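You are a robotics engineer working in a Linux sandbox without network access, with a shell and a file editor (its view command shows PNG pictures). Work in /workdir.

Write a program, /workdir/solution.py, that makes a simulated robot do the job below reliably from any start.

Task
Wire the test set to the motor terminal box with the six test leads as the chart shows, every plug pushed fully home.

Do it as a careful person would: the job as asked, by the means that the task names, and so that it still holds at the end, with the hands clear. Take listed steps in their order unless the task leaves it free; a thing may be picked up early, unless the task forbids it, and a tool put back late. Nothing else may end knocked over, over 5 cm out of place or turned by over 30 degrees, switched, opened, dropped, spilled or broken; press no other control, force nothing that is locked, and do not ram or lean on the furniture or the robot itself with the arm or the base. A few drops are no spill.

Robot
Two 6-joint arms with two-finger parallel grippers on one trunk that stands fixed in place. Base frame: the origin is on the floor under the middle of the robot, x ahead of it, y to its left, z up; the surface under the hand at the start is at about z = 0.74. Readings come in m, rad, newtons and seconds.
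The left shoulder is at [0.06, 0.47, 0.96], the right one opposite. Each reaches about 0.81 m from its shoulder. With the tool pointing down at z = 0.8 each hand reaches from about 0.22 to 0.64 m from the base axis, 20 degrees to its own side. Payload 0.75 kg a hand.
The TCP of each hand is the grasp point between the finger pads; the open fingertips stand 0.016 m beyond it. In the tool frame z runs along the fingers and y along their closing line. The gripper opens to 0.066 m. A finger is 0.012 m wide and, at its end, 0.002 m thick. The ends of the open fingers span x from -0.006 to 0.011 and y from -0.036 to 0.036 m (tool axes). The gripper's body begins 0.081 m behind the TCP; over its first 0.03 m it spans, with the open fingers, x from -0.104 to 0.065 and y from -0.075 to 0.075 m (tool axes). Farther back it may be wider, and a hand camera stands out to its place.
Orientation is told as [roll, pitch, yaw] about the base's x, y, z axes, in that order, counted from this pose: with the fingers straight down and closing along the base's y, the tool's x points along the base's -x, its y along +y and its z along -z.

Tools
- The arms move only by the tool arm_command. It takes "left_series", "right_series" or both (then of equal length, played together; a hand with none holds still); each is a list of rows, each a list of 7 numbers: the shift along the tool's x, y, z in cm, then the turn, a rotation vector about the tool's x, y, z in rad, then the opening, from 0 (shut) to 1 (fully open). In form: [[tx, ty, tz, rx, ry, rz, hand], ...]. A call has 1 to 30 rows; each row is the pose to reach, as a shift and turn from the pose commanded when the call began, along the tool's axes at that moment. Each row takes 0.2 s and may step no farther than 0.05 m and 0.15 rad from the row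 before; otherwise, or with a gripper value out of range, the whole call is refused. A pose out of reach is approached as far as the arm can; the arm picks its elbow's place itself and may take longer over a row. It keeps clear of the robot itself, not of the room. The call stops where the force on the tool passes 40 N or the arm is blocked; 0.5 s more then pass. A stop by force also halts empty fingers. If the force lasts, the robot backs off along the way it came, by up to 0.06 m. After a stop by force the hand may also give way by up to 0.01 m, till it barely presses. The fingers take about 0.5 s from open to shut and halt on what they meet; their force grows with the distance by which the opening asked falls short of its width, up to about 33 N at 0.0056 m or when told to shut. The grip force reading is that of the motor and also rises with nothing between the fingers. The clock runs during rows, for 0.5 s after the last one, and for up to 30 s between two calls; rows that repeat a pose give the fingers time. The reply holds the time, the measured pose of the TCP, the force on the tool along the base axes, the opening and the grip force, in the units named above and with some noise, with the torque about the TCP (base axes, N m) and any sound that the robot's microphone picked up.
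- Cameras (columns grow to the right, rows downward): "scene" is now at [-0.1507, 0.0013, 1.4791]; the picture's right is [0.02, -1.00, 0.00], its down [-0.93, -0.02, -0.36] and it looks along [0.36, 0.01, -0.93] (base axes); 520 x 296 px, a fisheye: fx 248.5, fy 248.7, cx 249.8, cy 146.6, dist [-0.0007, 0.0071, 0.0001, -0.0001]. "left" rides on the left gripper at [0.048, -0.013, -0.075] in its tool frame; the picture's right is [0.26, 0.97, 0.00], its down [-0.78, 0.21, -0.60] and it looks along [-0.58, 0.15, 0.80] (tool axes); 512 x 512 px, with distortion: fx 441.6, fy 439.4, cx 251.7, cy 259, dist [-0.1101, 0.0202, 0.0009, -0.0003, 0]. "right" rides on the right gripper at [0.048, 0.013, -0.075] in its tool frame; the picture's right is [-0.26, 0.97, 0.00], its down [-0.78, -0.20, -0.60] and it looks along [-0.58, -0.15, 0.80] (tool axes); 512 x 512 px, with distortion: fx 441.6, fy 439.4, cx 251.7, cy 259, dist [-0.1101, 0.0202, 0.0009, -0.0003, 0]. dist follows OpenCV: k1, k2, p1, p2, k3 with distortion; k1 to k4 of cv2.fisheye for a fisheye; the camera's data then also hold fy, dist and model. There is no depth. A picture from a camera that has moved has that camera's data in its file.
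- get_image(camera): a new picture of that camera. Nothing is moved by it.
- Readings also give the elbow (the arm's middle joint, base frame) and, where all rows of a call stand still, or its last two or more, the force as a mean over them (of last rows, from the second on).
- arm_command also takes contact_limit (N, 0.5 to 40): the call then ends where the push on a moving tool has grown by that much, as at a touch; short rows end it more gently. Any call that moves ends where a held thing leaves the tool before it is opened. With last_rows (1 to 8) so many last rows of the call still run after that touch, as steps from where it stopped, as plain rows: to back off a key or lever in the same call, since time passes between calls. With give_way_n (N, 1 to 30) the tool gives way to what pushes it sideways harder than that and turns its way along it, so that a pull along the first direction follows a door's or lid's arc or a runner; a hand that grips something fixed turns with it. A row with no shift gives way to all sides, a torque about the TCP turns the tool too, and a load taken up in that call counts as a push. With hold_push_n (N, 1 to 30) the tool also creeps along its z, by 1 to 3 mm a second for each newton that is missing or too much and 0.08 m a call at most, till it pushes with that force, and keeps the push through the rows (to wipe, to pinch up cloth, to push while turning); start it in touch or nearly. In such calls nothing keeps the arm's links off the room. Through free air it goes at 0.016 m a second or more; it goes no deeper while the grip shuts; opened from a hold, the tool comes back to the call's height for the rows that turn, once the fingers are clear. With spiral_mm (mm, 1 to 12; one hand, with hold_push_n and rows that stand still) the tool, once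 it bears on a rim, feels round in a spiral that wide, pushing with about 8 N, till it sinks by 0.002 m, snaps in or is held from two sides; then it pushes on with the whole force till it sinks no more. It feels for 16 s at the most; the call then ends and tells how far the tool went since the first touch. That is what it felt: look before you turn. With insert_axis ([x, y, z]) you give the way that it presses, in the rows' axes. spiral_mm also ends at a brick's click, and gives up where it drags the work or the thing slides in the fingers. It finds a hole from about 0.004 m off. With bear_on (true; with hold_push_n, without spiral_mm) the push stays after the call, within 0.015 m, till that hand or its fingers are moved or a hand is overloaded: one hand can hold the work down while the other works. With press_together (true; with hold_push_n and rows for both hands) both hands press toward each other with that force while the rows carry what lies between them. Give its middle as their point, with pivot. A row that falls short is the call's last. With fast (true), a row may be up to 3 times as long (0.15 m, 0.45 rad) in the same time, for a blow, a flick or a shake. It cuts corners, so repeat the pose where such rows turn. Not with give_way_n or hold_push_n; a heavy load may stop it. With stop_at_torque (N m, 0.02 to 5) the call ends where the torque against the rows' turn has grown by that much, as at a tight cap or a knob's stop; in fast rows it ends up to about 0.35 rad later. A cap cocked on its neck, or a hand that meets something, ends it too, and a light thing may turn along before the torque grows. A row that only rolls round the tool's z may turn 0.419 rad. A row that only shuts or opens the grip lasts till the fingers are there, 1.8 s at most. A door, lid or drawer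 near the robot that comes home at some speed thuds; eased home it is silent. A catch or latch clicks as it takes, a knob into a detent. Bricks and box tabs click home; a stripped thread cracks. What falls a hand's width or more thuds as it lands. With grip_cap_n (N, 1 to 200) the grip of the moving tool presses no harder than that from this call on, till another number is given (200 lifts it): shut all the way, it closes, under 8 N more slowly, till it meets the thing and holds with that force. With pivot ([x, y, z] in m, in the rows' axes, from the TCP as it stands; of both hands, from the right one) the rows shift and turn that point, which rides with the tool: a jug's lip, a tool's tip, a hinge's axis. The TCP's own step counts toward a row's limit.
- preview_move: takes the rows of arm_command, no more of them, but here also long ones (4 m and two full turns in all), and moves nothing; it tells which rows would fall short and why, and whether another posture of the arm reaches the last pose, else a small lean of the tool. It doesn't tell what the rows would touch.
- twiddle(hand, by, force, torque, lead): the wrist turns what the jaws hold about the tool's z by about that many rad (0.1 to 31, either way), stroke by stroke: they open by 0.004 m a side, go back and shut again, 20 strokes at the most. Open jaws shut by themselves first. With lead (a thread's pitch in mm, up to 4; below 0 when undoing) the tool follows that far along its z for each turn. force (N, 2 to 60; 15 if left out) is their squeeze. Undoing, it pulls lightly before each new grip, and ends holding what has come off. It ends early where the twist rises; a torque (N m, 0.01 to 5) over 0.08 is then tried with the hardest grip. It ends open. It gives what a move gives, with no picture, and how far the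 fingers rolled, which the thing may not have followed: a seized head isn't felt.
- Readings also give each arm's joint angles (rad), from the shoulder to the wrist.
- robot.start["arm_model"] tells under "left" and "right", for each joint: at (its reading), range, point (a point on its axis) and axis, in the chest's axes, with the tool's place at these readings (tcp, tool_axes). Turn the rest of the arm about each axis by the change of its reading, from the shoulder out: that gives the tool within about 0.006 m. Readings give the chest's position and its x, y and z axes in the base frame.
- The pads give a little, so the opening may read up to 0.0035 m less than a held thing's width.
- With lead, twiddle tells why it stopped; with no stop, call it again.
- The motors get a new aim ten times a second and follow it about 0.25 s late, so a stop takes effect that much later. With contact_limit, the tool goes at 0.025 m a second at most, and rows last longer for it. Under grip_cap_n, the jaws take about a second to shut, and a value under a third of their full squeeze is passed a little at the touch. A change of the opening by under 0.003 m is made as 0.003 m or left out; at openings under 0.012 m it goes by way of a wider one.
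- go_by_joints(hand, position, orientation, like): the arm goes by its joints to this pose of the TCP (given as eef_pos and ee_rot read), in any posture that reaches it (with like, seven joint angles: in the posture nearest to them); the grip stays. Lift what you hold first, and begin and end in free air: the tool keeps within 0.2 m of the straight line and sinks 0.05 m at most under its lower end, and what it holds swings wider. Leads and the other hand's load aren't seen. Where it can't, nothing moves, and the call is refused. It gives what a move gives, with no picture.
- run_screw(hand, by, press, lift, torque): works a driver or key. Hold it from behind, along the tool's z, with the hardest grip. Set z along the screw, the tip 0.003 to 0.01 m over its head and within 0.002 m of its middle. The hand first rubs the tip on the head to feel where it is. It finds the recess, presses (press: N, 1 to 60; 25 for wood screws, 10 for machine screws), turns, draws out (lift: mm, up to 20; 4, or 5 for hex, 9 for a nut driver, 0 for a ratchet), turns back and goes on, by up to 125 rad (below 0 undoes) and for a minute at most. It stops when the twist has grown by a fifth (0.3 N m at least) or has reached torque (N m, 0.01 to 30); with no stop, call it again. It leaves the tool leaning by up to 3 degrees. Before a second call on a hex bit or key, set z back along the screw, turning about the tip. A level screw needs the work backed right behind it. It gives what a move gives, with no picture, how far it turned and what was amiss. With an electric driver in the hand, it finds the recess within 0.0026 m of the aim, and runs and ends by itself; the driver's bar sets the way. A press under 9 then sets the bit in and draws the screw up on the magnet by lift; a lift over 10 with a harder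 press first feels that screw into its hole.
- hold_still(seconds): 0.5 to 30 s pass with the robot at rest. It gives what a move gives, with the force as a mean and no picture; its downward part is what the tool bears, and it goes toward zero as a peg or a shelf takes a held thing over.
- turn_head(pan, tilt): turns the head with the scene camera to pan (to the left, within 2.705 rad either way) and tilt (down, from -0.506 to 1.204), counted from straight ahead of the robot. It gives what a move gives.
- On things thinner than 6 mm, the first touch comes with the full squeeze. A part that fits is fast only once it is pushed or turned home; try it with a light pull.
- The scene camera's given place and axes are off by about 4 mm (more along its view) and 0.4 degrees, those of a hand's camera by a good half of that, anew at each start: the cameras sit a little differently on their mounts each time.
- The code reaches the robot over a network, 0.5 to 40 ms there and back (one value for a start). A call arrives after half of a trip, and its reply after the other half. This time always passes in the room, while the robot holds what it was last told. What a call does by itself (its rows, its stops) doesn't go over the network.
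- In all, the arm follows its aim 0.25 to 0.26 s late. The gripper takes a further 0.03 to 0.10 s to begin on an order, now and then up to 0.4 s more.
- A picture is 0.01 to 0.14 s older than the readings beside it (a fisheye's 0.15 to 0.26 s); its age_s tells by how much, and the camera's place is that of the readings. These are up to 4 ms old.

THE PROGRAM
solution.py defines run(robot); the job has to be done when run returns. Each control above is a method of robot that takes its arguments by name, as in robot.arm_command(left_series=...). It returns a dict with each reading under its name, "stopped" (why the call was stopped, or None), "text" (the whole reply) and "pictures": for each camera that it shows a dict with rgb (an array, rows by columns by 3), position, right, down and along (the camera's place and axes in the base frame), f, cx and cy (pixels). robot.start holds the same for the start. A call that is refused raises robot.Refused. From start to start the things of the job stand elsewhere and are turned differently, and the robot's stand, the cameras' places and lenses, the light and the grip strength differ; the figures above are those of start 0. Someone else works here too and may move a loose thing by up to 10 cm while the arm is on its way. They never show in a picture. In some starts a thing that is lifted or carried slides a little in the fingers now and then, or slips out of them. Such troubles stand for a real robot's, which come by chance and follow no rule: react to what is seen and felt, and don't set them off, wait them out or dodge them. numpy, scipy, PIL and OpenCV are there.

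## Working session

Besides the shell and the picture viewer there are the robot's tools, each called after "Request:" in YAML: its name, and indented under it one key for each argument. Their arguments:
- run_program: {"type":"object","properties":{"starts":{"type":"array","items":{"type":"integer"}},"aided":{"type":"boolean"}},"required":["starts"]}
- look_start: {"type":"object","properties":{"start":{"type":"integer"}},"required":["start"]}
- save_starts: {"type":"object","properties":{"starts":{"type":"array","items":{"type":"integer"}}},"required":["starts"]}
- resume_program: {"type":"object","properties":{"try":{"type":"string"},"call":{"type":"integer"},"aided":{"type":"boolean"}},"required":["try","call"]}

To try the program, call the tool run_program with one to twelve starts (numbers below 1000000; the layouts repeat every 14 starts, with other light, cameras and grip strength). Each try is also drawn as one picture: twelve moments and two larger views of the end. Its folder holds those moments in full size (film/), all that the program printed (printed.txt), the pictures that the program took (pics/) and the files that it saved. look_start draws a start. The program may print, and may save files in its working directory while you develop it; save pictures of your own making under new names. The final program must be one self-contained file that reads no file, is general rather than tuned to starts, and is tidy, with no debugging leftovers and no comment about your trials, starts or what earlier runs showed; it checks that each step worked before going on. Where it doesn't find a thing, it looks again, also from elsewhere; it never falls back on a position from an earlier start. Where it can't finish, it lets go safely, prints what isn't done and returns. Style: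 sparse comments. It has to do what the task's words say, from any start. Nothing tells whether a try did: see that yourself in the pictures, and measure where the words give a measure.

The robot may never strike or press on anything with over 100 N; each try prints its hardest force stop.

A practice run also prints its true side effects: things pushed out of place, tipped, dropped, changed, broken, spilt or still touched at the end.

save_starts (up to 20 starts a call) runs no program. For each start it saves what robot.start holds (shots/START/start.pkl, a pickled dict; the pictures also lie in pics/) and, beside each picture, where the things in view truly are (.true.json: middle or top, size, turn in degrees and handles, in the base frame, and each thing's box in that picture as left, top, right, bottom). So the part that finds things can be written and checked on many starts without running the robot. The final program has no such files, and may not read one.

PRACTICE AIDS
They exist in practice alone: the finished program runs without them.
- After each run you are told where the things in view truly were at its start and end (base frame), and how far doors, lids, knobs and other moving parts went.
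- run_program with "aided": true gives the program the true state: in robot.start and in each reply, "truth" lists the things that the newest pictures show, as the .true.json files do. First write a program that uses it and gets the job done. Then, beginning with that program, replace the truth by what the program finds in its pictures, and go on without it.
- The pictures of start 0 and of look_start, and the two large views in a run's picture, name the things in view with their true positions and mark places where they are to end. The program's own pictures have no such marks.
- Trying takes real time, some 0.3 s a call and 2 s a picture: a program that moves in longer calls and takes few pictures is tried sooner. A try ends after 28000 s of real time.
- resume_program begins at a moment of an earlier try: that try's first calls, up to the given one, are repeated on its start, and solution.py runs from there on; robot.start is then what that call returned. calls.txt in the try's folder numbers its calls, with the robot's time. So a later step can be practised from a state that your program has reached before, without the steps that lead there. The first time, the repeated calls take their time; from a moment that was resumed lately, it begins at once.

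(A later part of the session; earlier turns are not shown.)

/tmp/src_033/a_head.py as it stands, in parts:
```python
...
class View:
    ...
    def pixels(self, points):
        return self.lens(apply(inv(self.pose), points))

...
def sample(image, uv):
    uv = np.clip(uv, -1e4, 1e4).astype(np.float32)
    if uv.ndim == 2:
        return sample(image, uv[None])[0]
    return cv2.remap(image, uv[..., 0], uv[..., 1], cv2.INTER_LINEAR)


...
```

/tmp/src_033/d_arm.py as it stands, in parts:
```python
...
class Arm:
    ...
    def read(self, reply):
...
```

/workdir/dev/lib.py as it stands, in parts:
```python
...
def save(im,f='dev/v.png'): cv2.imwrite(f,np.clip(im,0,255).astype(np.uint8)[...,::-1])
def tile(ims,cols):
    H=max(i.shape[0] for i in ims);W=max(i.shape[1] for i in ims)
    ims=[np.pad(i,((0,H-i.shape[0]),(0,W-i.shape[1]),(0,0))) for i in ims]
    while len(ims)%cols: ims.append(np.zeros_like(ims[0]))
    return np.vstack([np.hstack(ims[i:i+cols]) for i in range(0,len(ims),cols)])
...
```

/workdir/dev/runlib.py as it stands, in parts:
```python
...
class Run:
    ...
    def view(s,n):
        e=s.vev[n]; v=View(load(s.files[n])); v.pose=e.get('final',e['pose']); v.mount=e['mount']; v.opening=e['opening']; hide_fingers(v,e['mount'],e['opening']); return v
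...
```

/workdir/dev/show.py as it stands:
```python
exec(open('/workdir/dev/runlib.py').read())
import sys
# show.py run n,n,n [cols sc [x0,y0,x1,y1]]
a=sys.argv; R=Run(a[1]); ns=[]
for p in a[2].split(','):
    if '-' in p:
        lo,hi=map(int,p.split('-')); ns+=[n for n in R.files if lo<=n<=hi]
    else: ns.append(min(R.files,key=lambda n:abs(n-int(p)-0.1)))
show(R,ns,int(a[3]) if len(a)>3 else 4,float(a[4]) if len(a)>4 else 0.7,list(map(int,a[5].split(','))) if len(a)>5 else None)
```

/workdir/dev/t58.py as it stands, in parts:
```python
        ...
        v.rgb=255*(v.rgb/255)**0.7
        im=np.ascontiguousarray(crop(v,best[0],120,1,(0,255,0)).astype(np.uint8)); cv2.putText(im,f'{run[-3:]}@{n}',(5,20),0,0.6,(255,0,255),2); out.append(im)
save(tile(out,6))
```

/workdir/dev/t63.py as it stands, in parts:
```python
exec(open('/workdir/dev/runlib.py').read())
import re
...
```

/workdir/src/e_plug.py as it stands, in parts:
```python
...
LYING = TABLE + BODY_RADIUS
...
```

View /workdir/dev/v.png

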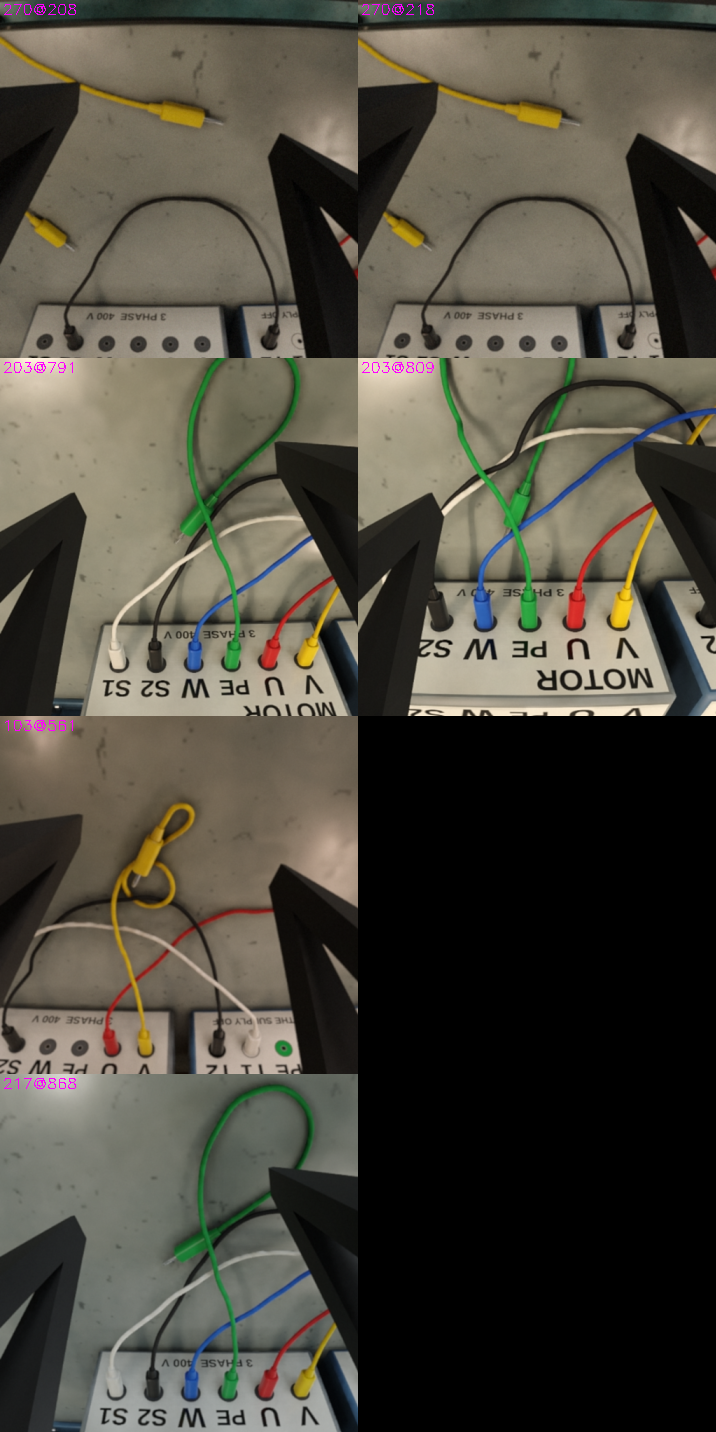

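Request:
run_program:
  starts: [340,354,368,382,343,357,347,346,349,342,336,344]

```text
start 340: the program ran to its end; ended at 1936 s after 1579 calls; force stops 0; side effects: none; picture: runs/034_start340/film.png
truly, at the start (base frame, m): blue test lead middle [0.374, 0.438, 0.743]; blue plug middle [0.503, 0.495, 0.746], turned -80.0 degrees; blue plug middle [0.515, 0.427, 0.746], turned -80.0 degrees; white test lead middle [0.459, 0.386, 0.743]; white plug middle [0.584, 0.433, 0.746], turned -125.0 degrees; white plug middle [0.546, 0.377, 0.746], turned -125.0 degrees; red test lead middle [0.351, 0.292, 0.743]; red plug middle [0.446, 0.187, 0.746], turned -124.0 degrees; black test lead middle [0.328, -0.047, 0.743]; black plug middle [0.426, 0.049, 0.746], turned -59.0 degrees; black plug middle [0.46, -0.01, 0.746], turned -59.0 degrees; yellow test lead middle [0.271, -0.146, 0.743]; yellow plug middle [0.364, -0.04, 0.746], turned -55.0 degrees; yellow plug middle [0.403, -0.095, 0.746], turned -55.0 degrees; green test lead middle [0.257, -0.272, 0.743]; green plug middle [0.362, -0.184, 0.746], turned -64.0 degrees
truly, at the end (base frame, m): blue test lead middle [0.419, 0.097, 0.779]; blue plug middle [0.526, -0.054, 0.795], turned -91.0 degrees; white test lead middle [0.382, 0.191, 0.761]; white plug middle [0.409, 0.114, 0.749], turned 86.0 degrees; red test lead middle [0.418, 0.175, 0.772]; red plug middle [0.527, 0.022, 0.795], turned -91.0 degrees; black test lead middle [0.411, 0.029, 0.764]; black plug middle [0.527, 0.14, 0.795], turned -90.0 degrees; black plug middle [0.527, -0.092, 0.795], turned -90.0 degrees; yellow test lead middle [0.408, 0.184, 0.768]; yellow plug middle [0.527, 0.06, 0.795], turned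 -90.0 degrees; green test lead middle [0.41, 0.097, 0.766]; green plug middle [0.527, -0.016, 0.795], turned -91.0 degrees
Not done: the white lead is not fully home at both ends.

start 354: the program ran to its end; ended at 1628 s after 1401 calls; force stops 0; side effects: none; picture: runs/034_start354/film.png
truly, at the start (base frame, m): blue test lead middle [0.374, 0.438, 0.743]; blue plug middle [0.503, 0.495, 0.746], turned -80.0 degrees; blue plug middle [0.515, 0.427, 0.746], turned -80.0 degrees; white test lead middle [0.459, 0.386, 0.743]; white plug middle [0.584, 0.433, 0.746], turned -125.0 degrees; white plug middle [0.546, 0.377, 0.746], turned -125.0 degrees; red test lead middle [0.351, 0.292, 0.743]; red plug middle [0.484, 0.243, 0.746], turned -124.0 degrees; red plug middle [0.446, 0.187, 0.746], turned -124.0 degrees; black test lead middle [0.328, -0.047, 0.743]; black plug middle [0.426, 0.049, 0.746], turned -59.0 degrees; black plug middle [0.46, -0.01, 0.746], turned -59.0 degrees; yellow test lead middle [0.271, -0.146, 0.743]; yellow plug middle [0.364, -0.04, 0.746], turned -55.0 degrees; yellow plug middle [0.403, -0.095, 0.746], turned -55.0 degrees; green test lead middle [0.257, -0.272, 0.743]
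truly, at the end (base frame, m): blue test lead middle [0.426, 0.092, 0.773]; blue plug middle [0.527, -0.054, 0.795], turned -90.0 degrees; white test lead middle [0.442, 0.043, 0.786]; white plug middle [0.527, -0.13, 0.795], turned 89.0 degrees; red test lead middle [0.42, 0.177, 0.767]; red plug middle [0.527, 0.022, 0.795], turned -90.0 degrees; black test lead middle [0.411, 0.03, 0.763]; black plug middle [0.527, 0.14, 0.795], turned -90.0 degrees; black plug middle [0.527, -0.092, 0.795], turned -90.0 degrees; yellow test lead middle [0.406, 0.185, 0.763]; yellow plug middle [0.526, 0.06, 0.795], turned -90.0 degrees; green test lead middle [0.409, 0.097, 0.766]; green plug middle [0.527, -0.016, 0.795], turned -90.0 degrees

start 368: the program ran to its end; ended at 1419 s after 1245 calls; force stops 0; side effects: none; picture: runs/034_start368/film.png
truly, at the start (base frame, m): blue test lead middle [0.374, 0.438, 0.743]; blue plug middle [0.503, 0.495, 0.746], turned -80.0 degrees; blue plug middle [0.515, 0.427, 0.746], turned -80.0 degrees; white test lead middle [0.459, 0.386, 0.743]; white plug middle [0.584, 0.433, 0.746], turned -125.0 degrees; white plug middle [0.546, 0.377, 0.746], turned -125.0 degrees; red test lead middle [0.351, 0.292, 0.743]; red plug middle [0.484, 0.243, 0.746], turned -124.0 degrees; red plug middle [0.446, 0.187, 0.746], turned -124.0 degrees; black test lead middle [0.328, -0.047, 0.743]; black plug middle [0.426, 0.049, 0.746], turned -59.0 degrees; black plug middle [0.46, -0.01, 0.746], turned -59.0 degrees; yellow test lead middle [0.271, -0.146, 0.743]; yellow plug middle [0.364, -0.04, 0.746], turned -55.0 degrees; yellow plug middle [0.403, -0.095, 0.746], turned -55.0 degrees; green test lead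 middle [0.257, -0.272, 0.743]
truly, at the end (base frame, m): blue test lead middle [0.418, 0.097, 0.773]; blue plug middle [0.527, -0.054, 0.795], turned -89.0 degrees; white test lead middle [0.438, 0.032, 0.781]; white plug middle [0.527, -0.13, 0.795], turned -91.0 degrees; red test lead middle [0.421, 0.176, 0.77]; red plug middle [0.527, 0.022, 0.795], turned -90.0 degrees; black test lead middle [0.41, 0.029, 0.764]; black plug middle [0.527, -0.092, 0.795], turned -90.0 degrees; yellow test lead middle [0.406, 0.185, 0.764]; yellow plug middle [0.527, 0.06, 0.795], turned -90.0 degrees; green test lead middle [0.409, 0.1, 0.767]; green plug middle [0.527, -0.016, 0.795], turned -90.0 degrees

start 382: the program ran to its end; ended at 1326 s after 1173 calls; force stops 0; side effects: none; picture: runs/034_start382/film.png
truly, at the start (base frame, m): blue test lead middle [0.374, 0.438, 0.743]; blue plug middle [0.503, 0.495, 0.746], turned -80.0 degrees; blue plug middle [0.515, 0.427, 0.746], turned -80.0 degrees; white test lead middle [0.459, 0.386, 0.743]; white plug middle [0.584, 0.433, 0.746], turned -125.0 degrees; white plug middle [0.546, 0.377, 0.746], turned -125.0 degrees; red test lead middle [0.351, 0.292, 0.743]; red plug middle [0.484, 0.243, 0.746], turned -124.0 degrees; black test lead middle [0.328, -0.047, 0.743]; black plug middle [0.426, 0.049, 0.746], turned -59.0 degrees; black plug middle [0.46, -0.01, 0.746], turned -59.0 degrees; yellow test lead middle [0.271, -0.146, 0.743]; yellow plug middle [0.364, -0.04, 0.746], turned -55.0 degrees; yellow plug middle [0.403, -0.095, 0.746], turned -55.0 degrees; green test lead middle [0.257, -0.272, 0.743]; green plug middle [0.362, -0.184, 0.746], turned -64.0 degrees
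truly, at the end (base frame, m): blue test lead middle [0.417, 0.099, 0.774]; blue plug middle [0.527, -0.054, 0.795], turned -91.0 degrees; white test lead middle [0.438, 0.035, 0.78]; white plug middle [0.527, -0.13, 0.795], turned -90.0 degrees; red test lead middle [0.419, 0.178, 0.767]; red plug middle [0.527, 0.022, 0.795], turned -90.0 degrees; black test lead middle [0.415, 0.037, 0.762]; black plug middle [0.527, 0.14, 0.795], turned -90.0 degrees; black plug middle [0.527, -0.092, 0.795], turned -90.0 degrees; yellow test lead middle [0.407, 0.185, 0.763]; yellow plug middle [0.527, 0.06, 0.795], turned -90.0 degrees; green test lead middle [0.409, 0.099, 0.766]; green plug middle [0.527, -0.016, 0.795], turned -90.0 degrees

start 343: the program ran to its end; ended at 1347 s after 1212 calls; force stops 0; side effects: none; picture: runs/034_start343/film.png
truly, at the start (base frame, m): blue test lead middle [0.437, 0.295, 0.744]; blue plug middle [0.56, 0.351, 0.746], turned -71.0 degrees; blue plug middle [0.582, 0.286, 0.746], turned -71.0 degrees; white test lead middle [0.379, 0.271, 0.743]; white plug middle [0.512, 0.239, 0.746], turned -118.0 degrees; white plug middle [0.48, 0.178, 0.746], turned -118.0 degrees; red test lead middle [0.352, -0.011, 0.742]; red plug middle [0.464, 0.046, 0.746], turned -60.0 degrees; black test lead middle [0.285, -0.136, 0.745]; black plug middle [0.408, -0.075, 0.746], turned -78.0 degrees; black plug middle [0.422, -0.141, 0.746], turned -79.0 degrees; yellow test lead middle [0.275, -0.196, 0.743]; yellow plug middle [0.411, -0.23, 0.746], turned -113.0 degrees; yellow plug middle [0.38, -0.292, 0.746], turned -119.0 degrees; green test lead middle [0.446, -0.43, 0.743]; green plug middle [0.566,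 -0.495, 0.746], turned -104.0 degrees
truly, at the end (base frame, m): blue test lead middle [0.418, -0.046, 0.773]; blue plug middle [0.527, 0.104, 0.795], turned -90.0 degrees; white test lead middle [0.425, -0.124, 0.772]; white plug middle [0.527, 0.028, 0.795], turned -90.0 degrees; white plug middle [0.527, -0.28, 0.795], turned -90.0 degrees; red test lead middle [0.421, 0.032, 0.766]; black test lead middle [0.41, -0.124, 0.764]; black plug middle [0.527, -0.01, 0.795], turned -90.0 degrees; yellow test lead middle [0.404, 0.024, 0.766]; yellow plug middle [0.527, -0.09, 0.795], turned -90.0 degrees; green test lead middle [0.408, -0.049, 0.771]; green plug middle [0.527, 0.066, 0.795], turned -90.0 degrees; green plug middle [0.527, -0.166, 0.795], turned -90.0 degrees

start 357: the program ran to its end; ended at 1424 s after 1272 calls; force stops 0; side effects: none; picture: runs/034_start357/film.png
truly, at the start (base frame, m): blue test lead middle [0.437, 0.295, 0.744]; blue plug middle [0.56, 0.351, 0.746], turned -71.0 degrees; blue plug middle [0.582, 0.286, 0.746], turned -71.0 degrees; white test lead middle [0.379, 0.271, 0.743]; white plug middle [0.512, 0.239, 0.746], turned -118.0 degrees; white plug middle [0.48, 0.178, 0.746], turned -118.0 degrees; red test lead middle [0.352, -0.011, 0.742]; red plug middle [0.464, 0.046, 0.746], turned -60.0 degrees; red plug middle [0.498, -0.013, 0.746], turned -60.0 degrees; black test lead middle [0.285, -0.136, 0.745]; black plug middle [0.408, -0.075, 0.746], turned -78.0 degrees; black plug middle [0.422, -0.141, 0.746], turned -79.0 degrees; yellow test lead middle [0.275, -0.196, 0.743]; yellow plug middle [0.411, -0.23, 0.746], turned -113.0 degrees; yellow plug middle [0.38, -0.292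, 0.746], turned -119.0 degrees; green test lead middle [0.446, -0.43, 0.743]
truly, at the end (base frame, m): blue test lead middle [0.418, -0.047, 0.772]; blue plug middle [0.526, 0.104, 0.795], turned -90.0 degrees; blue plug middle [0.527, -0.204, 0.795], turned -90.0 degrees; white test lead middle [0.425, -0.124, 0.772]; white plug middle [0.527, 0.028, 0.795], turned -90.0 degrees; red test lead middle [0.42, 0.032, 0.766]; black test lead middle [0.411, -0.124, 0.763]; black plug middle [0.527, -0.01, 0.795], turned -90.0 degrees; yellow test lead middle [0.403, 0.024, 0.765]; yellow plug middle [0.526, 0.142, 0.795], turned -90.0 degrees; yellow plug middle [0.526, -0.09, 0.795], turned -90.0 degrees; green test lead middle [0.408, -0.05, 0.77]; green plug middle [0.527, 0.066, 0.795], turned -89.0 degrees; green plug middle [0.527, -0.166, 0.795], turned -90.0 degrees

start 347: the program ran to its end; ended at 1420 s after 1284 calls; force stops 0; side effects: none; picture: runs/034_start347/film.png
truly, at the start (base frame, m): blue test lead middle [0.284, 0.259, 0.743]; blue plug middle [0.416, 0.311, 0.746], turned -83.0 degrees; blue plug middle [0.424, 0.243, 0.746], turned -83.0 degrees; white test lead middle [0.477, 0.355, 0.743]; white plug middle [0.604, 0.303, 0.746], turned -126.0 degrees; white plug middle [0.563, 0.249, 0.746], turned -126.0 degrees; red test lead middle [0.311, 0.003, 0.743]; red plug middle [0.441, 0.062, 0.746], turned -80.0 degrees; red plug middle [0.45, -0.004, 0.746], turned -82.0 degrees; black test lead middle [0.317, -0.095, 0.745]; black plug middle [0.45, -0.112, 0.746], turned -115.0 degrees; black plug middle [0.415, -0.205, 0.746], turned -132.0 degrees; yellow test lead middle [0.349, -0.18, 0.743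]; yellow plug middle [0.489, -0.161, 0.746], turned -103.0 degrees; yellow plug middle [0.48, -0.228, 0.746], turned -94.0 degrees; green test lead middle [0.428, -0.376, 0.743]
truly, at the end (base frame, m): blue test lead middle [0.42, -0.049, 0.767]; blue plug middle [0.527, 0.104, 0.795], turned -90.0 degrees; blue plug middle [0.527, -0.204, 0.795], turned -90.0 degrees; white test lead middle [0.441, -0.122, 0.781]; white plug middle [0.527, 0.028, 0.795], turned -79.0 degrees; red test lead middle [0.421, 0.027, 0.763]; black test lead middle [0.439, -0.117, 0.773]; black plug middle [0.527, -0.01, 0.795], turned -89.0 degrees; black plug middle [0.527, -0.242, 0.795], turned 89.0 degrees; yellow test lead middle [0.413, 0.003, 0.762]; yellow plug middle [0.527, -0.09, 0.795], turned -90.0 degrees; green test lead middle [0.41, -0.059, 0.791]; green plug middle [0.527, 0.066, 0.795], turned -90.0 degrees; green plug middle [0.527, -0.166, 0.795], turned 82.0 degrees

start 346: the program ran to its end; ended at 1490 s after 1305 calls; force stops 0; side effects: none; picture: runs/034_start346/film.png
truly, at the start (base frame, m): blue test lead middle [0.459, 0.425, 0.743]; blue plug middle [0.599, 0.444, 0.746], turned -69.0 degrees; white test lead middle [0.345, 0.288, 0.743]; white plug middle [0.48, 0.308, 0.746], turned -96.0 degrees; white plug middle [0.473, 0.241, 0.746], turned -96.0 degrees; red test lead middle [0.36, 0.155, 0.743]; red plug middle [0.499, 0.181, 0.746], turned -93.0 degrees; red plug middle [0.495, 0.113, 0.746], turned -93.0 degrees; black test lead middle [0.358, 0.013, 0.743]; black plug middle [0.495, 0.018, 0.746], turned -102.0 degrees; black plug middle [0.481, -0.049, 0.746], turned -104.0 degrees; yellow test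 lead middle [0.36, -0.095, 0.743]; yellow plug middle [0.495, -0.136, 0.746], turned -121.0 degrees; yellow plug middle [0.46, -0.194, 0.746], turned -121.0 degrees; green test lead middle [0.369, -0.388, 0.743]
truly, at the end (base frame, m): blue test lead middle [0.42, 0.049, 0.774]; blue plug middle [0.527, -0.104, 0.795], turned -90.0 degrees; white test lead middle [0.424, -0.025, 0.774]; white plug middle [0.527, -0.18, 0.795], turned -90.0 degrees; red test lead middle [0.42, 0.129, 0.765]; red plug middle [0.527, -0.028, 0.795], turned -91.0 degrees; black test lead middle [0.41, -0.025, 0.764]; black plug middle [0.527, 0.09, 0.795], turned -90.0 degrees; yellow test lead middle [0.405, 0.128, 0.765]; yellow plug middle [0.527, 0.01, 0.795], turned -90.0 degrees; green test lead middle [0.409, 0.044, 0.768]; green plug middle [0.527, -0.066, 0.795], turned -90.0 degrees

start 349: the program ran to its end; ended at 1345 s after 1221 calls; force stops 0; side effects: none; picture: runs/034_start349/film.png
truly, at the start (base frame, m): blue test lead middle [0.362, 0.439, 0.743]; blue plug middle [0.493, 0.491, 0.746], turned -82.0 degrees; blue plug middle [0.502, 0.423, 0.746], turned -82.0 degrees; white test lead middle [0.372, 0.287, 0.747]; white plug middle [0.499, 0.332, 0.746], turned -83.0 degrees; white plug middle [0.508, 0.265, 0.746], turned -83.0 degrees; red test lead middle [0.29, 0.233, 0.743]; red plug middle [0.431, 0.242, 0.746], turned -100.0 degrees; red plug middle [0.419, 0.175, 0.746], turned -100.0 degrees; black test lead middle [0.277, -0.015, 0.744]; black plug middle [0.38, 0.073, 0.746], turned -63.0 degrees; black plug middle [0.411, 0.014, 0.746], turned -66.0 degrees; yellow test lead middle [0.278, -0.07, 0.744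]; yellow plug middle [0.417, -0.053, 0.746], turned -93.0 degrees; yellow plug middle [0.411, -0.12, 0.746], turned -104.0 degrees; green test lead middle [0.359, -0.13, 0.743]
truly, at the end (base frame, m): blue test lead middle [0.416, 0.099, 0.777]; blue plug middle [0.527, -0.054, 0.795], turned -90.0 degrees; white test lead middle [0.422, 0.027, 0.78]; red test lead middle [0.421, 0.181, 0.766]; red plug middle [0.527, 0.022, 0.795], turned -90.0 degrees; black test lead middle [0.427, 0.052, 0.765]; black plug middle [0.527, 0.14, 0.795], turned -90.0 degrees; black plug middle [0.526, -0.092, 0.795], turned -90.0 degrees; yellow test lead middle [0.425, 0.159, 0.769]; yellow plug middle [0.526, 0.06, 0.795], turned 90.0 degrees; green test lead middle [0.409, 0.097, 0.768]; green plug middle [0.527, -0.016, 0.795], turned -90.0 degrees

start 342: the program ran to its end; ended at 1258 s after 1147 calls; force stops 0; side effects: none; picture: runs/034_start342/film.png
truly, at the start (base frame, m): blue test lead middle [0.345, 0.373, 0.743]; blue plug middle [0.486, 0.377, 0.746], turned -102.0 degrees; blue plug middle [0.471, 0.311, 0.746], turned -102.0 degrees; white test lead middle [0.329, 0.166, 0.743]; white plug middle [0.435, 0.25, 0.746], turned -64.0 degrees; white plug middle [0.465, 0.189, 0.746], turned -65.0 degrees; red test lead middle [0.357, 0.066, 0.743]; red plug middle [0.48, 0.137, 0.746], turned -75.0 degrees; red plug middle [0.498, 0.071, 0.746], turned -74.0 degrees; black test lead middle [0.302, 0.036, 0.744]; black plug middle [0.436, 0.008, 0.747], turned -110.0 degrees; black plug middle [0.406, -0.053, 0.746], turned -117.0 degrees; yellow test lead middle [0.294, -0.282, 0.743]; yellow plug middle [0.379, -0.169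, 0.746], turned -51.0 degrees; yellow plug middle [0.422, -0.222, 0.746], turned -51.0 degrees; green test lead middle [0.402, -0.343, 0.743]
truly, at the end (base frame, m): blue test lead middle [0.418, 0.001, 0.773]; white test lead middle [0.425, -0.075, 0.77]; white plug middle [0.527, 0.078, 0.795], turned -90.0 degrees; red test lead middle [0.419, 0.077, 0.765]; red plug middle [0.527, -0.078, 0.795], turned -91.0 degrees; black test lead middle [0.441, -0.078, 0.774]; black plug middle [0.527, -0.192, 0.795], turned 90.0 degrees; yellow test lead middle [0.404, 0.073, 0.765]; yellow plug middle [0.527, -0.04, 0.795], turned -90.0 degrees; green test lead middle [0.409, -0.005, 0.766]; green plug middle [0.527, -0.116, 0.795], turned -90.0 degrees

start 336: the program ran to its end; ended at 1492 s after 1361 calls; force stops 0; side effects: none; picture: runs/034_start336/film.png
truly, at the start (base frame, m): blue test lead middle [0.419, 0.464, 0.743]; blue plug middle [0.55, 0.411, 0.746], turned -126.0 degrees; blue plug middle [0.51, 0.356, 0.746], turned -126.0 degrees; white test lead middle [0.389, 0.308, 0.743]; white plug middle [0.515, 0.254, 0.746], turned -128.0 degrees; white plug middle [0.474, 0.2, 0.746], turned -127.0 degrees; red test lead middle [0.358, 0.106, 0.743]; red plug middle [0.498, 0.088, 0.746], turned -111.0 degrees; red plug middle [0.474, 0.025, 0.746], turned -111.0 degrees; black test lead middle [0.294, -0.044, 0.743]; black plug middle [0.43, -0.025, 0.746], turned -96.0 degrees; black plug middle [0.423, -0.092, 0.746], turned -96.0 degrees; yellow test lead middle [0.36, -0.27, 0.743]; yellow plug middle [0.468, -0.179, 0.746], turned -64.0 degrees; yellow plug middle [0.498, -0.24, 0.746], turned -64.0 degrees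; green test lead middle [0.387, -0.379, 0.743]
truly, at the end (base frame, m): blue test lead middle [0.417, 0.004, 0.775]; white test lead middle [0.423, -0.074, 0.774]; white plug middle [0.527, 0.078, 0.795], turned -90.0 degrees; red test lead middle [0.419, 0.076, 0.767]; red plug middle [0.527, -0.078, 0.795], turned -90.0 degrees; black test lead middle [0.41, -0.071, 0.764]; black plug middle [0.527, 0.04, 0.795], turned -90.0 degrees; yellow test lead middle [0.404, 0.074, 0.766]; yellow plug middle [0.527, -0.04, 0.795], turned -90.0 degrees; green test lead middle [0.41, -0.01, 0.768]; green plug middle [0.526, 0.116, 0.795], turned -90.0 degrees; green plug middle [0.527, -0.116, 0.795], turned -90.0 degrees

start 344: the program ran to its end; ended at 1175 s after 1053 calls; force stops 0; side effects: none; picture: runs/034_start344/film.png
truly, at the start (base frame, m): blue test lead middle [0.327, 0.303, 0.743]; blue plug middle [0.463, 0.342, 0.746], turned -88.0 degrees; blue plug middle [0.466, 0.274, 0.746], turned -88.0 degrees; white test lead middle [0.314, 0.045, 0.743]; white plug middle [0.446, 0.083, 0.746], turned -88.0 degrees; white plug middle [0.448, 0.015, 0.746], turned -88.0 degrees; red test lead middle [0.346, 0.01, 0.743]; red plug middle [0.482, 0.049, 0.746], turned -89.0 degrees; red plug middle [0.484, -0.019, 0.746], turned -89.0 degrees; black test lead middle [0.31, -0.113, 0.743]; black plug middle [0.445, -0.095, 0.746], turned -97.0 degrees; black plug middle [0.437, -0.162, 0.746], turned -97.0 degrees; yellow test lead middle [0.263, -0.321, 0.743]; yellow plug middle [0.361, -0.221, 0.746], turned -58.0 degrees; yellow plug middle [0.389, -0.266, 0.746], turned -51.0 degrees; green test lead middle [0.381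, -0.379, 0.743]
truly, at the end (base frame, m): blue test lead middle [0.418, -0.049, 0.771]; blue plug middle [0.527, 0.104, 0.795], turned -90.0 degrees; blue plug middle [0.527, -0.204, 0.795], turned -90.0 degrees; white test lead middle [0.426, -0.125, 0.767]; white plug middle [0.527, 0.028, 0.795], turned -89.0 degrees; red test lead middle [0.42, 0.027, 0.765]; black test lead middle [0.409, -0.125, 0.766]; black plug middle [0.527, -0.01, 0.795], turned -90.0 degrees; yellow test lead middle [0.404, 0.024, 0.766]; yellow plug middle [0.527, -0.09, 0.795], turned -90.0 degrees; green test lead middle [0.408, -0.053, 0.769]; green plug middle [0.526, 0.066, 0.795], turned -90.0 degrees; green plug middle [0.527, -0.166, 0.795], turned -90.0 degrees
```

```bash
cd /workdir; python dev/ov.py 034 340 354 347 342 349 | cut -c1-1100; grep -n "==\|!!" runs/034_start340/log.txt | grep -v check | cut -c1-150 | sed -n 20,70p
```

```text
340 : BLAl =16.8 BLAr =17.2 yelR YELr =17.8 YELl =17.2 c17.1 REDl =17.4 REDl =17.6 c17.2 c17.2 greR GREr =17.5 GREl =17.6 c17.1 whiL whiL whiL WHIl <765 fingers did not get down beside white plug> [788 PULL whi] <797 fingers did not close on white plug alone> WHIl <829 fingers did not get down beside white plug> whiL WHIl =16.9 <1013 a white plug was not found> c17.1 c17.1 bluL bluL bluL BLUl =17.4 bluL BLUl =16.4 c17. c17. c17.1 c17.1 c16.8 c17.3 c17.1 c17.3 c17.3 c16.3 c17.4 HOME11 c17.1 <1366 a white plug was not found> c17.1 c17.1 c17.1 c17. c16.8 c17.4 c17.1 c17.3 c17.1 c16.4 c17.4 HOME11 c17.1 c17.1 <1459 a white plug was not found> c17. c17. c17.1 c17. c16.8 c17.2 c17.1 c17.4 c17.1 c16.5 c17.4 HOME11 c17.1 c17.1 <1552 a white plug was not found> c17. c17. c17.1 c17. c16.8 c17.3 c17.1 c17.4 c17.3 c16.3 c17.4 HOME11

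342 : redL BLAl =16.8 BLAr =17.1 REDl =17.3 redL REDr =16.7 c17.2 whiL yelR YELr =17.3 YELl =16.2 c17.1 greR whiL WHIl =16.4 WHIr =16.6 c17.2 greR greR GREr =17.1 GREl =16.9 c17.2 bluL BLUl =17.1 bluL BLUr =17.6 c17.2 c16.3 c17. c17. c16.6 c16.7 c17.9 c16.4 c16.5 c17.3 c17.4 c16.9 HOME12

347 : yelR blaR REDl =17.5 REDr =17.4 c17.3 YELr =17.6 YELl =17.6 c17.3 BLAr =17.3 BLAr =16.4 c17.2 bluL BLUl =16.4 bluL BLUr =17.3 c17.3 whiL whiL WHIl =16.7 whiL whiL WHIr =19.9 c17.2 c16.2/16.4/16. greR greR greR greR GREl =16.4 GREr =17.8 c17.2 c17.1 c16.4 c16.3 c16.6 c17.2 c17.1 c17.2 c17.5 c17.2 c16.5 c15.7/16./15.8 HOME12

349 : yelR greR BLAl =16.1 BLAr =16.1 whiL REDl =16.0 REDl =17.6 whiL yelR YELr =16.6 YELl =15.8 c15.6/15.8/15.7 c16.2/16.2/16.2 whiL greR <633 right hand met something> greR GREr =16.3 GREl =17.3 c15.7/15.8/15.7 c16.2/16.3/16.2 whiL WHIl =16.3 WHIr =16.3 c15.7/15.8/15.7 c16.2/16.3/16.2 bluL BLUl =15.7 bluL BLUr =17.7 c15.7/15.8/15.7 c16.1/16.1/16.3 c15.9/16.1/16. c17.2 c16.1/16.3/16.1 c16.4 c16.1/16.2/16.2 c17.3 c16.5 c17.4 c15.7/15.9/16. c15.9/16.1/16. HOME12

354 : BLAl =16.9 BLAr =17.1 yelR YELr =16.8 YELl =17.2 c16.3 REDl =17.6 REDl =17.3 c17.1 c16.2/16.1/16.2 greR GREr =18.0 GREl =16.2 c17.2 c16.2/16.3/16.4 whiL whiL whiL WHIl =17.0 <887 a white plug was not found> c17.2 c16.2/16.2/16.3 bluL bluL bluL BLUl =17.4 BLUl =17.5 c17.2 c17.1 c17.1 c16./16.1/16.1 c16.6 c17.3 c16.4 c17.7 c17.8 c17.6 c17.4 HOME11 c17.2 c16.2/16.2/16.1 <1228 a white plug was not found> c17.1 c17.1 c17. c15.9/16.2/16. c16.6 c17.3 c16.3 c17.5 c17.7 c17.7 c17.4 HOME11 c17.2 c16.2/16.1/16. whiL WHIr =20.4 c17.2 c17.2 c17.1 c16.1/16.2/16.1 c16.6 c17.2 c16.4 c17.5 c17.9 c17.4 c17.2 c16.2/15.8/16.1 HOME12

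1358:[549] == direct green left [0.4117 0.0355] 21 (0, 3)
1494:[605] == seated green (0, 3) True 0.01762
1528:[618] == lay white left [0.582 0.434] -33 to [0.41  0.449] 0 0.09097
1598:[653] == lay white left [0.5434 0.3838] -29 to [0.43   0.1498] -20 1.293
1707:[695] == lay white left [0.4174 0.4518] 0 to [0.39   0.3101] 20 0.3257
1838:[756] == direct white left [0.4227 0.2824] 105 (0, 4)
1858:[765] !! setback the fingers did not get down beside the white plug
1912:[788] == pull white left [0.412 0.294] 107 -0.042 0.06
1931:[797] !! setback the fingers did not close on the white plug alone
1988:[821] == direct white left [0.412 0.294] 105 (0, 4)
2005:[829] !! setback the fingers did not get down beside the white plug
2062:[854] == lay white left [0.412 0.296] 107 to [0.45   0.1746] -20 0.4554
2171:[905] == direct white left [0.464 0.164] 7 (0, 4)
2275:[951] == seated white (0, 4) True 0.01688
2400:[1013] !! setback a white plug was not found
2436:[1026] == lay blue left [0.502 0.491] 7 to [0.41  0.521] 0 0.1519
2499:[1058] == lay blue left [0.4959 0.4492] 22 to [0.45   0.2362] 20 0.8197
2579:[1098] == lay blue left [0.4159 0.5192] 51 to [0.37   0.3371] 20 0.06969
2648:[1132] == direct blue left [0.3925 0.34  ] 44 (0, 2)
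2751:[1179] == seated blue (0, 2) True 0.0174
2766:[1186] == lay blue left [0.4525 0.218 ] -38 to [ 0.35  -0.035] -40 0.3697
2847:[1224] == direct blue left [ 0.3452 -0.0337] -68 (1, 3)
2954:[1273] == seated blue (1, 3) True 0.01643
3018:[1299] == home 11
3162:[1366] !! setback a white plug was not found
3222:[1390] == home 11
3368:[1459] !! setback a white plug was not found
3428:[1483] == home 11
3576:[1552] !! setback a white plug was not found
3636:[1576] == home 11
3643:[1579] == time 3293 {'arm_command': 2529, 'turn_head': 1, 'get_image': 395}
```

View /workdir/runs/034_start340/film.png

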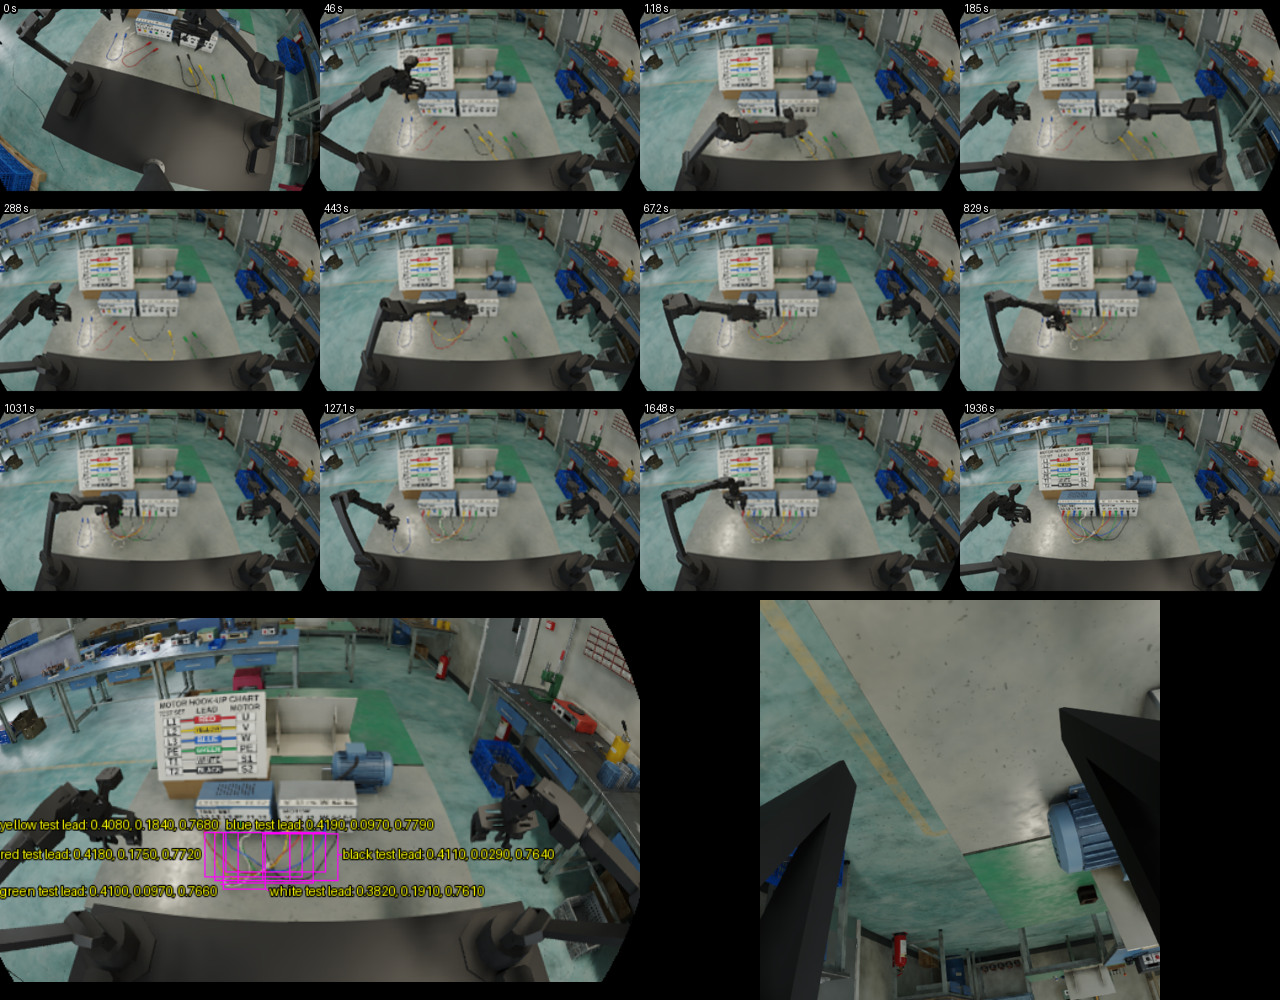

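```bash
cd /workdir; sed -n 2275,2400p runs/034_start340/log.txt | grep "cand\|plugs" | cut -c1-110 | head -50; python dev/show.py 034_start340 756,788,854,895,905,955,957,959,961,963,1011,1013 4 0.7
```

```text
[956] plugs white []
[958] plugs white []
[960] cand white [0.54   0.424  0.7464] -132 0.6675
[960] plugs white []
[962] cand white [ 0.476  -0.004   0.7464] -26.06 0.6622
[962] plugs white []
[964] plugs white []
[966] plugs white []
[968] plugs white []
[970] plugs white []
[973] plugs white []
[976] cand white [0.592  0.52   0.7464] 7.5 0.6654
[976] plugs white []
[978] plugs white []
[981] plugs white []
[984] cand white [0.424  0.534  0.7464] 14.21 0.6949
[984] plugs white []
[986] plugs white []
[989] plugs white []
[991] plugs white []
[994] plugs white []
[996] plugs white []
[999] plugs white []
[1001] plugs white []
[1003] plugs white []
[1005] cand white [ 0.414  -0.478   0.7464] -87.26 0.6623
[1005] plugs white []
[1007] plugs white []
[1009] plugs white []
[1011] plugs white []
[1013] plugs white []
```

View /workdir/dev/v.png

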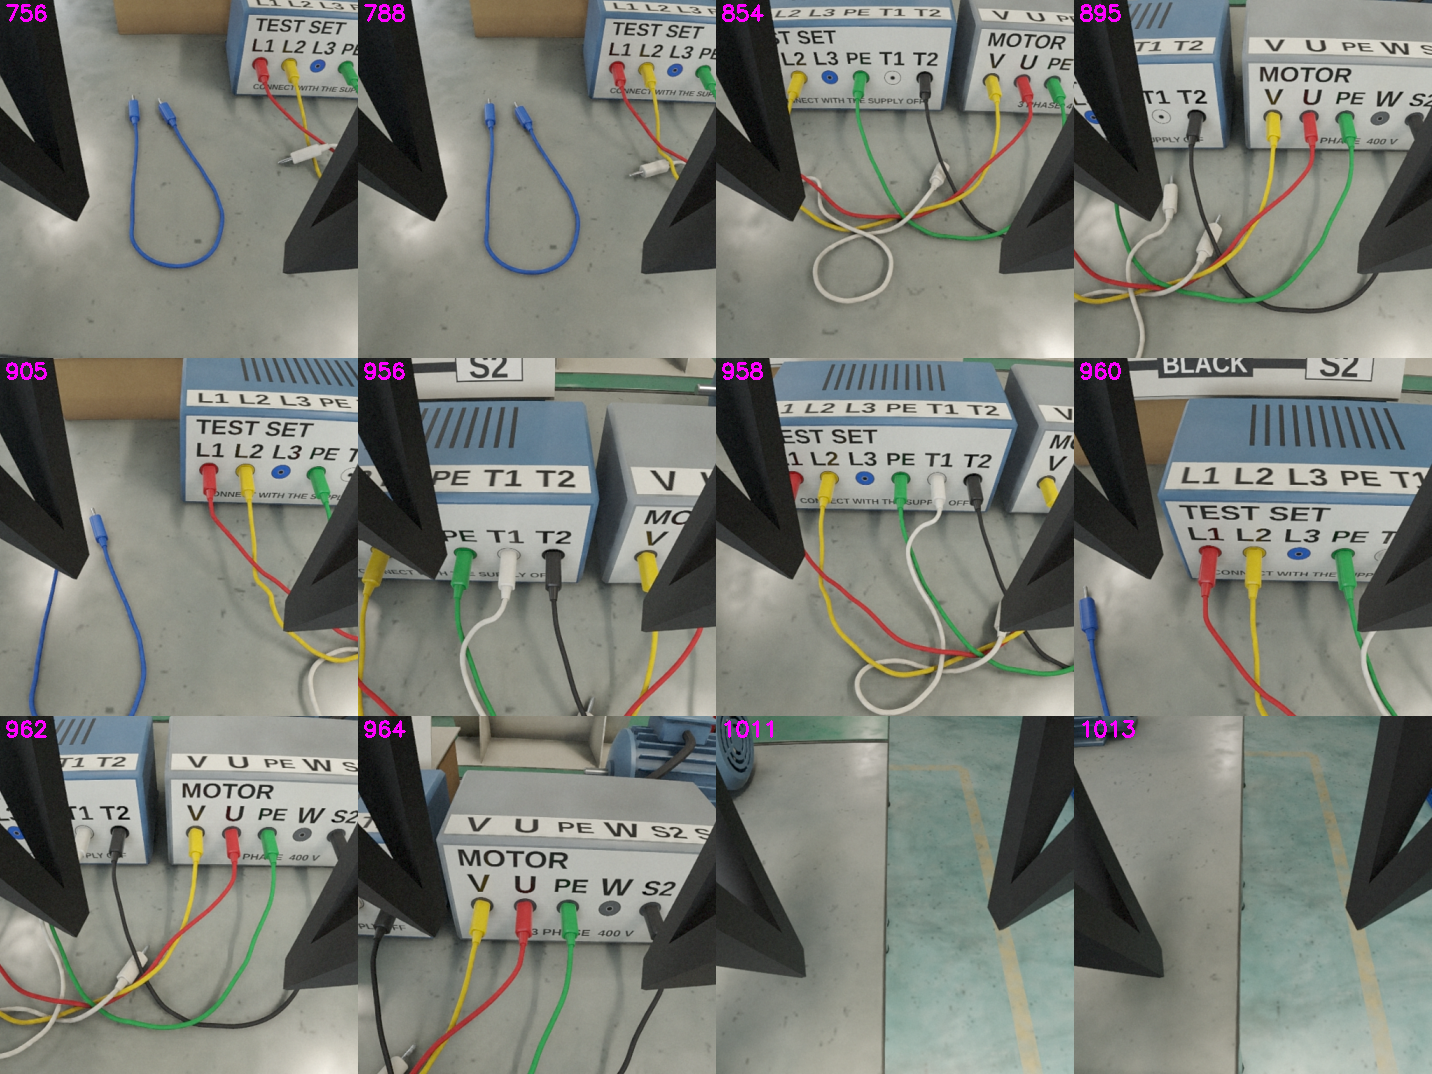

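```bash
cd /workdir; grep -l "was not found" runs/0[23]*/log.txt | while read f; do echo $f $(grep "was not found" $f | cut -d' ' -f1,5 | tr '\n' ' '); done; sed -n '/^\[83[0-9]\]/,/^\[888\]/p' runs/034_start354/log.txt | grep "cand" | head -20;  cat > dev/t64.py <<'EOF'
exec(open('/workdir/dev/runlib.py').read())
import sys
# all top views that show a spot: run lo hi x y
out=[]
for spec in sys.argv[1:]:
    run,lo,hi,x,y=spec.split(':'); R=Run(run)
    for n in R.files:
        if int(lo)<=n<=int(hi) and R.vev[n]['opening']>0.06:
            v=R.view(n); uv=v.pixels(np.array([float(x),float(y),LYING]))
            if (uv>20).all() and (uv<492).all() and sample(v.free,uv[None])[0]>0.5:
                u,w=uv.astype(int); im=np.pad(255*(v.rgb/255)**0.7,((60,60),(60,60),(0,0)))[w:w+120,u:u+120][::-1,::-1]
                im=np.ascontiguousarray(cv2.resize(im,None,fx=2,fy=2,interpolation=cv2.INTER_CUBIC).clip(0,255).astype(np.uint8)); cv2.putText(im,f'{run[-3:]}@{n}',(3,14),0,0.5,(255,0,255),1); out.append(im)
save(tile(out[:30],6))
EOF
python dev/t64.py 034_start340:690:1400:0.415:0.115
```

```text
runs/028_start203/log.txt [287] black
runs/029_start209/log.txt [906] black [1022] black [1133] black
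runs/031_start200/log.txt [920] white
runs/032_start270/log.txt [899] white [1192] white [1314] white
runs/034_start340/log.txt [1013] white [1366] white [1459] white [1552] white
runs/034_start354/log.txt [887] white [1228] white
[832] cand white [0.436  0.128  0.7464] -7.012 0.7163
[879] cand white [ 0.42   -0.478   0.7464] -86.59 0.6725
[881] cand white [ 0.246  -0.47    0.7464] 82.5 0.6616
```

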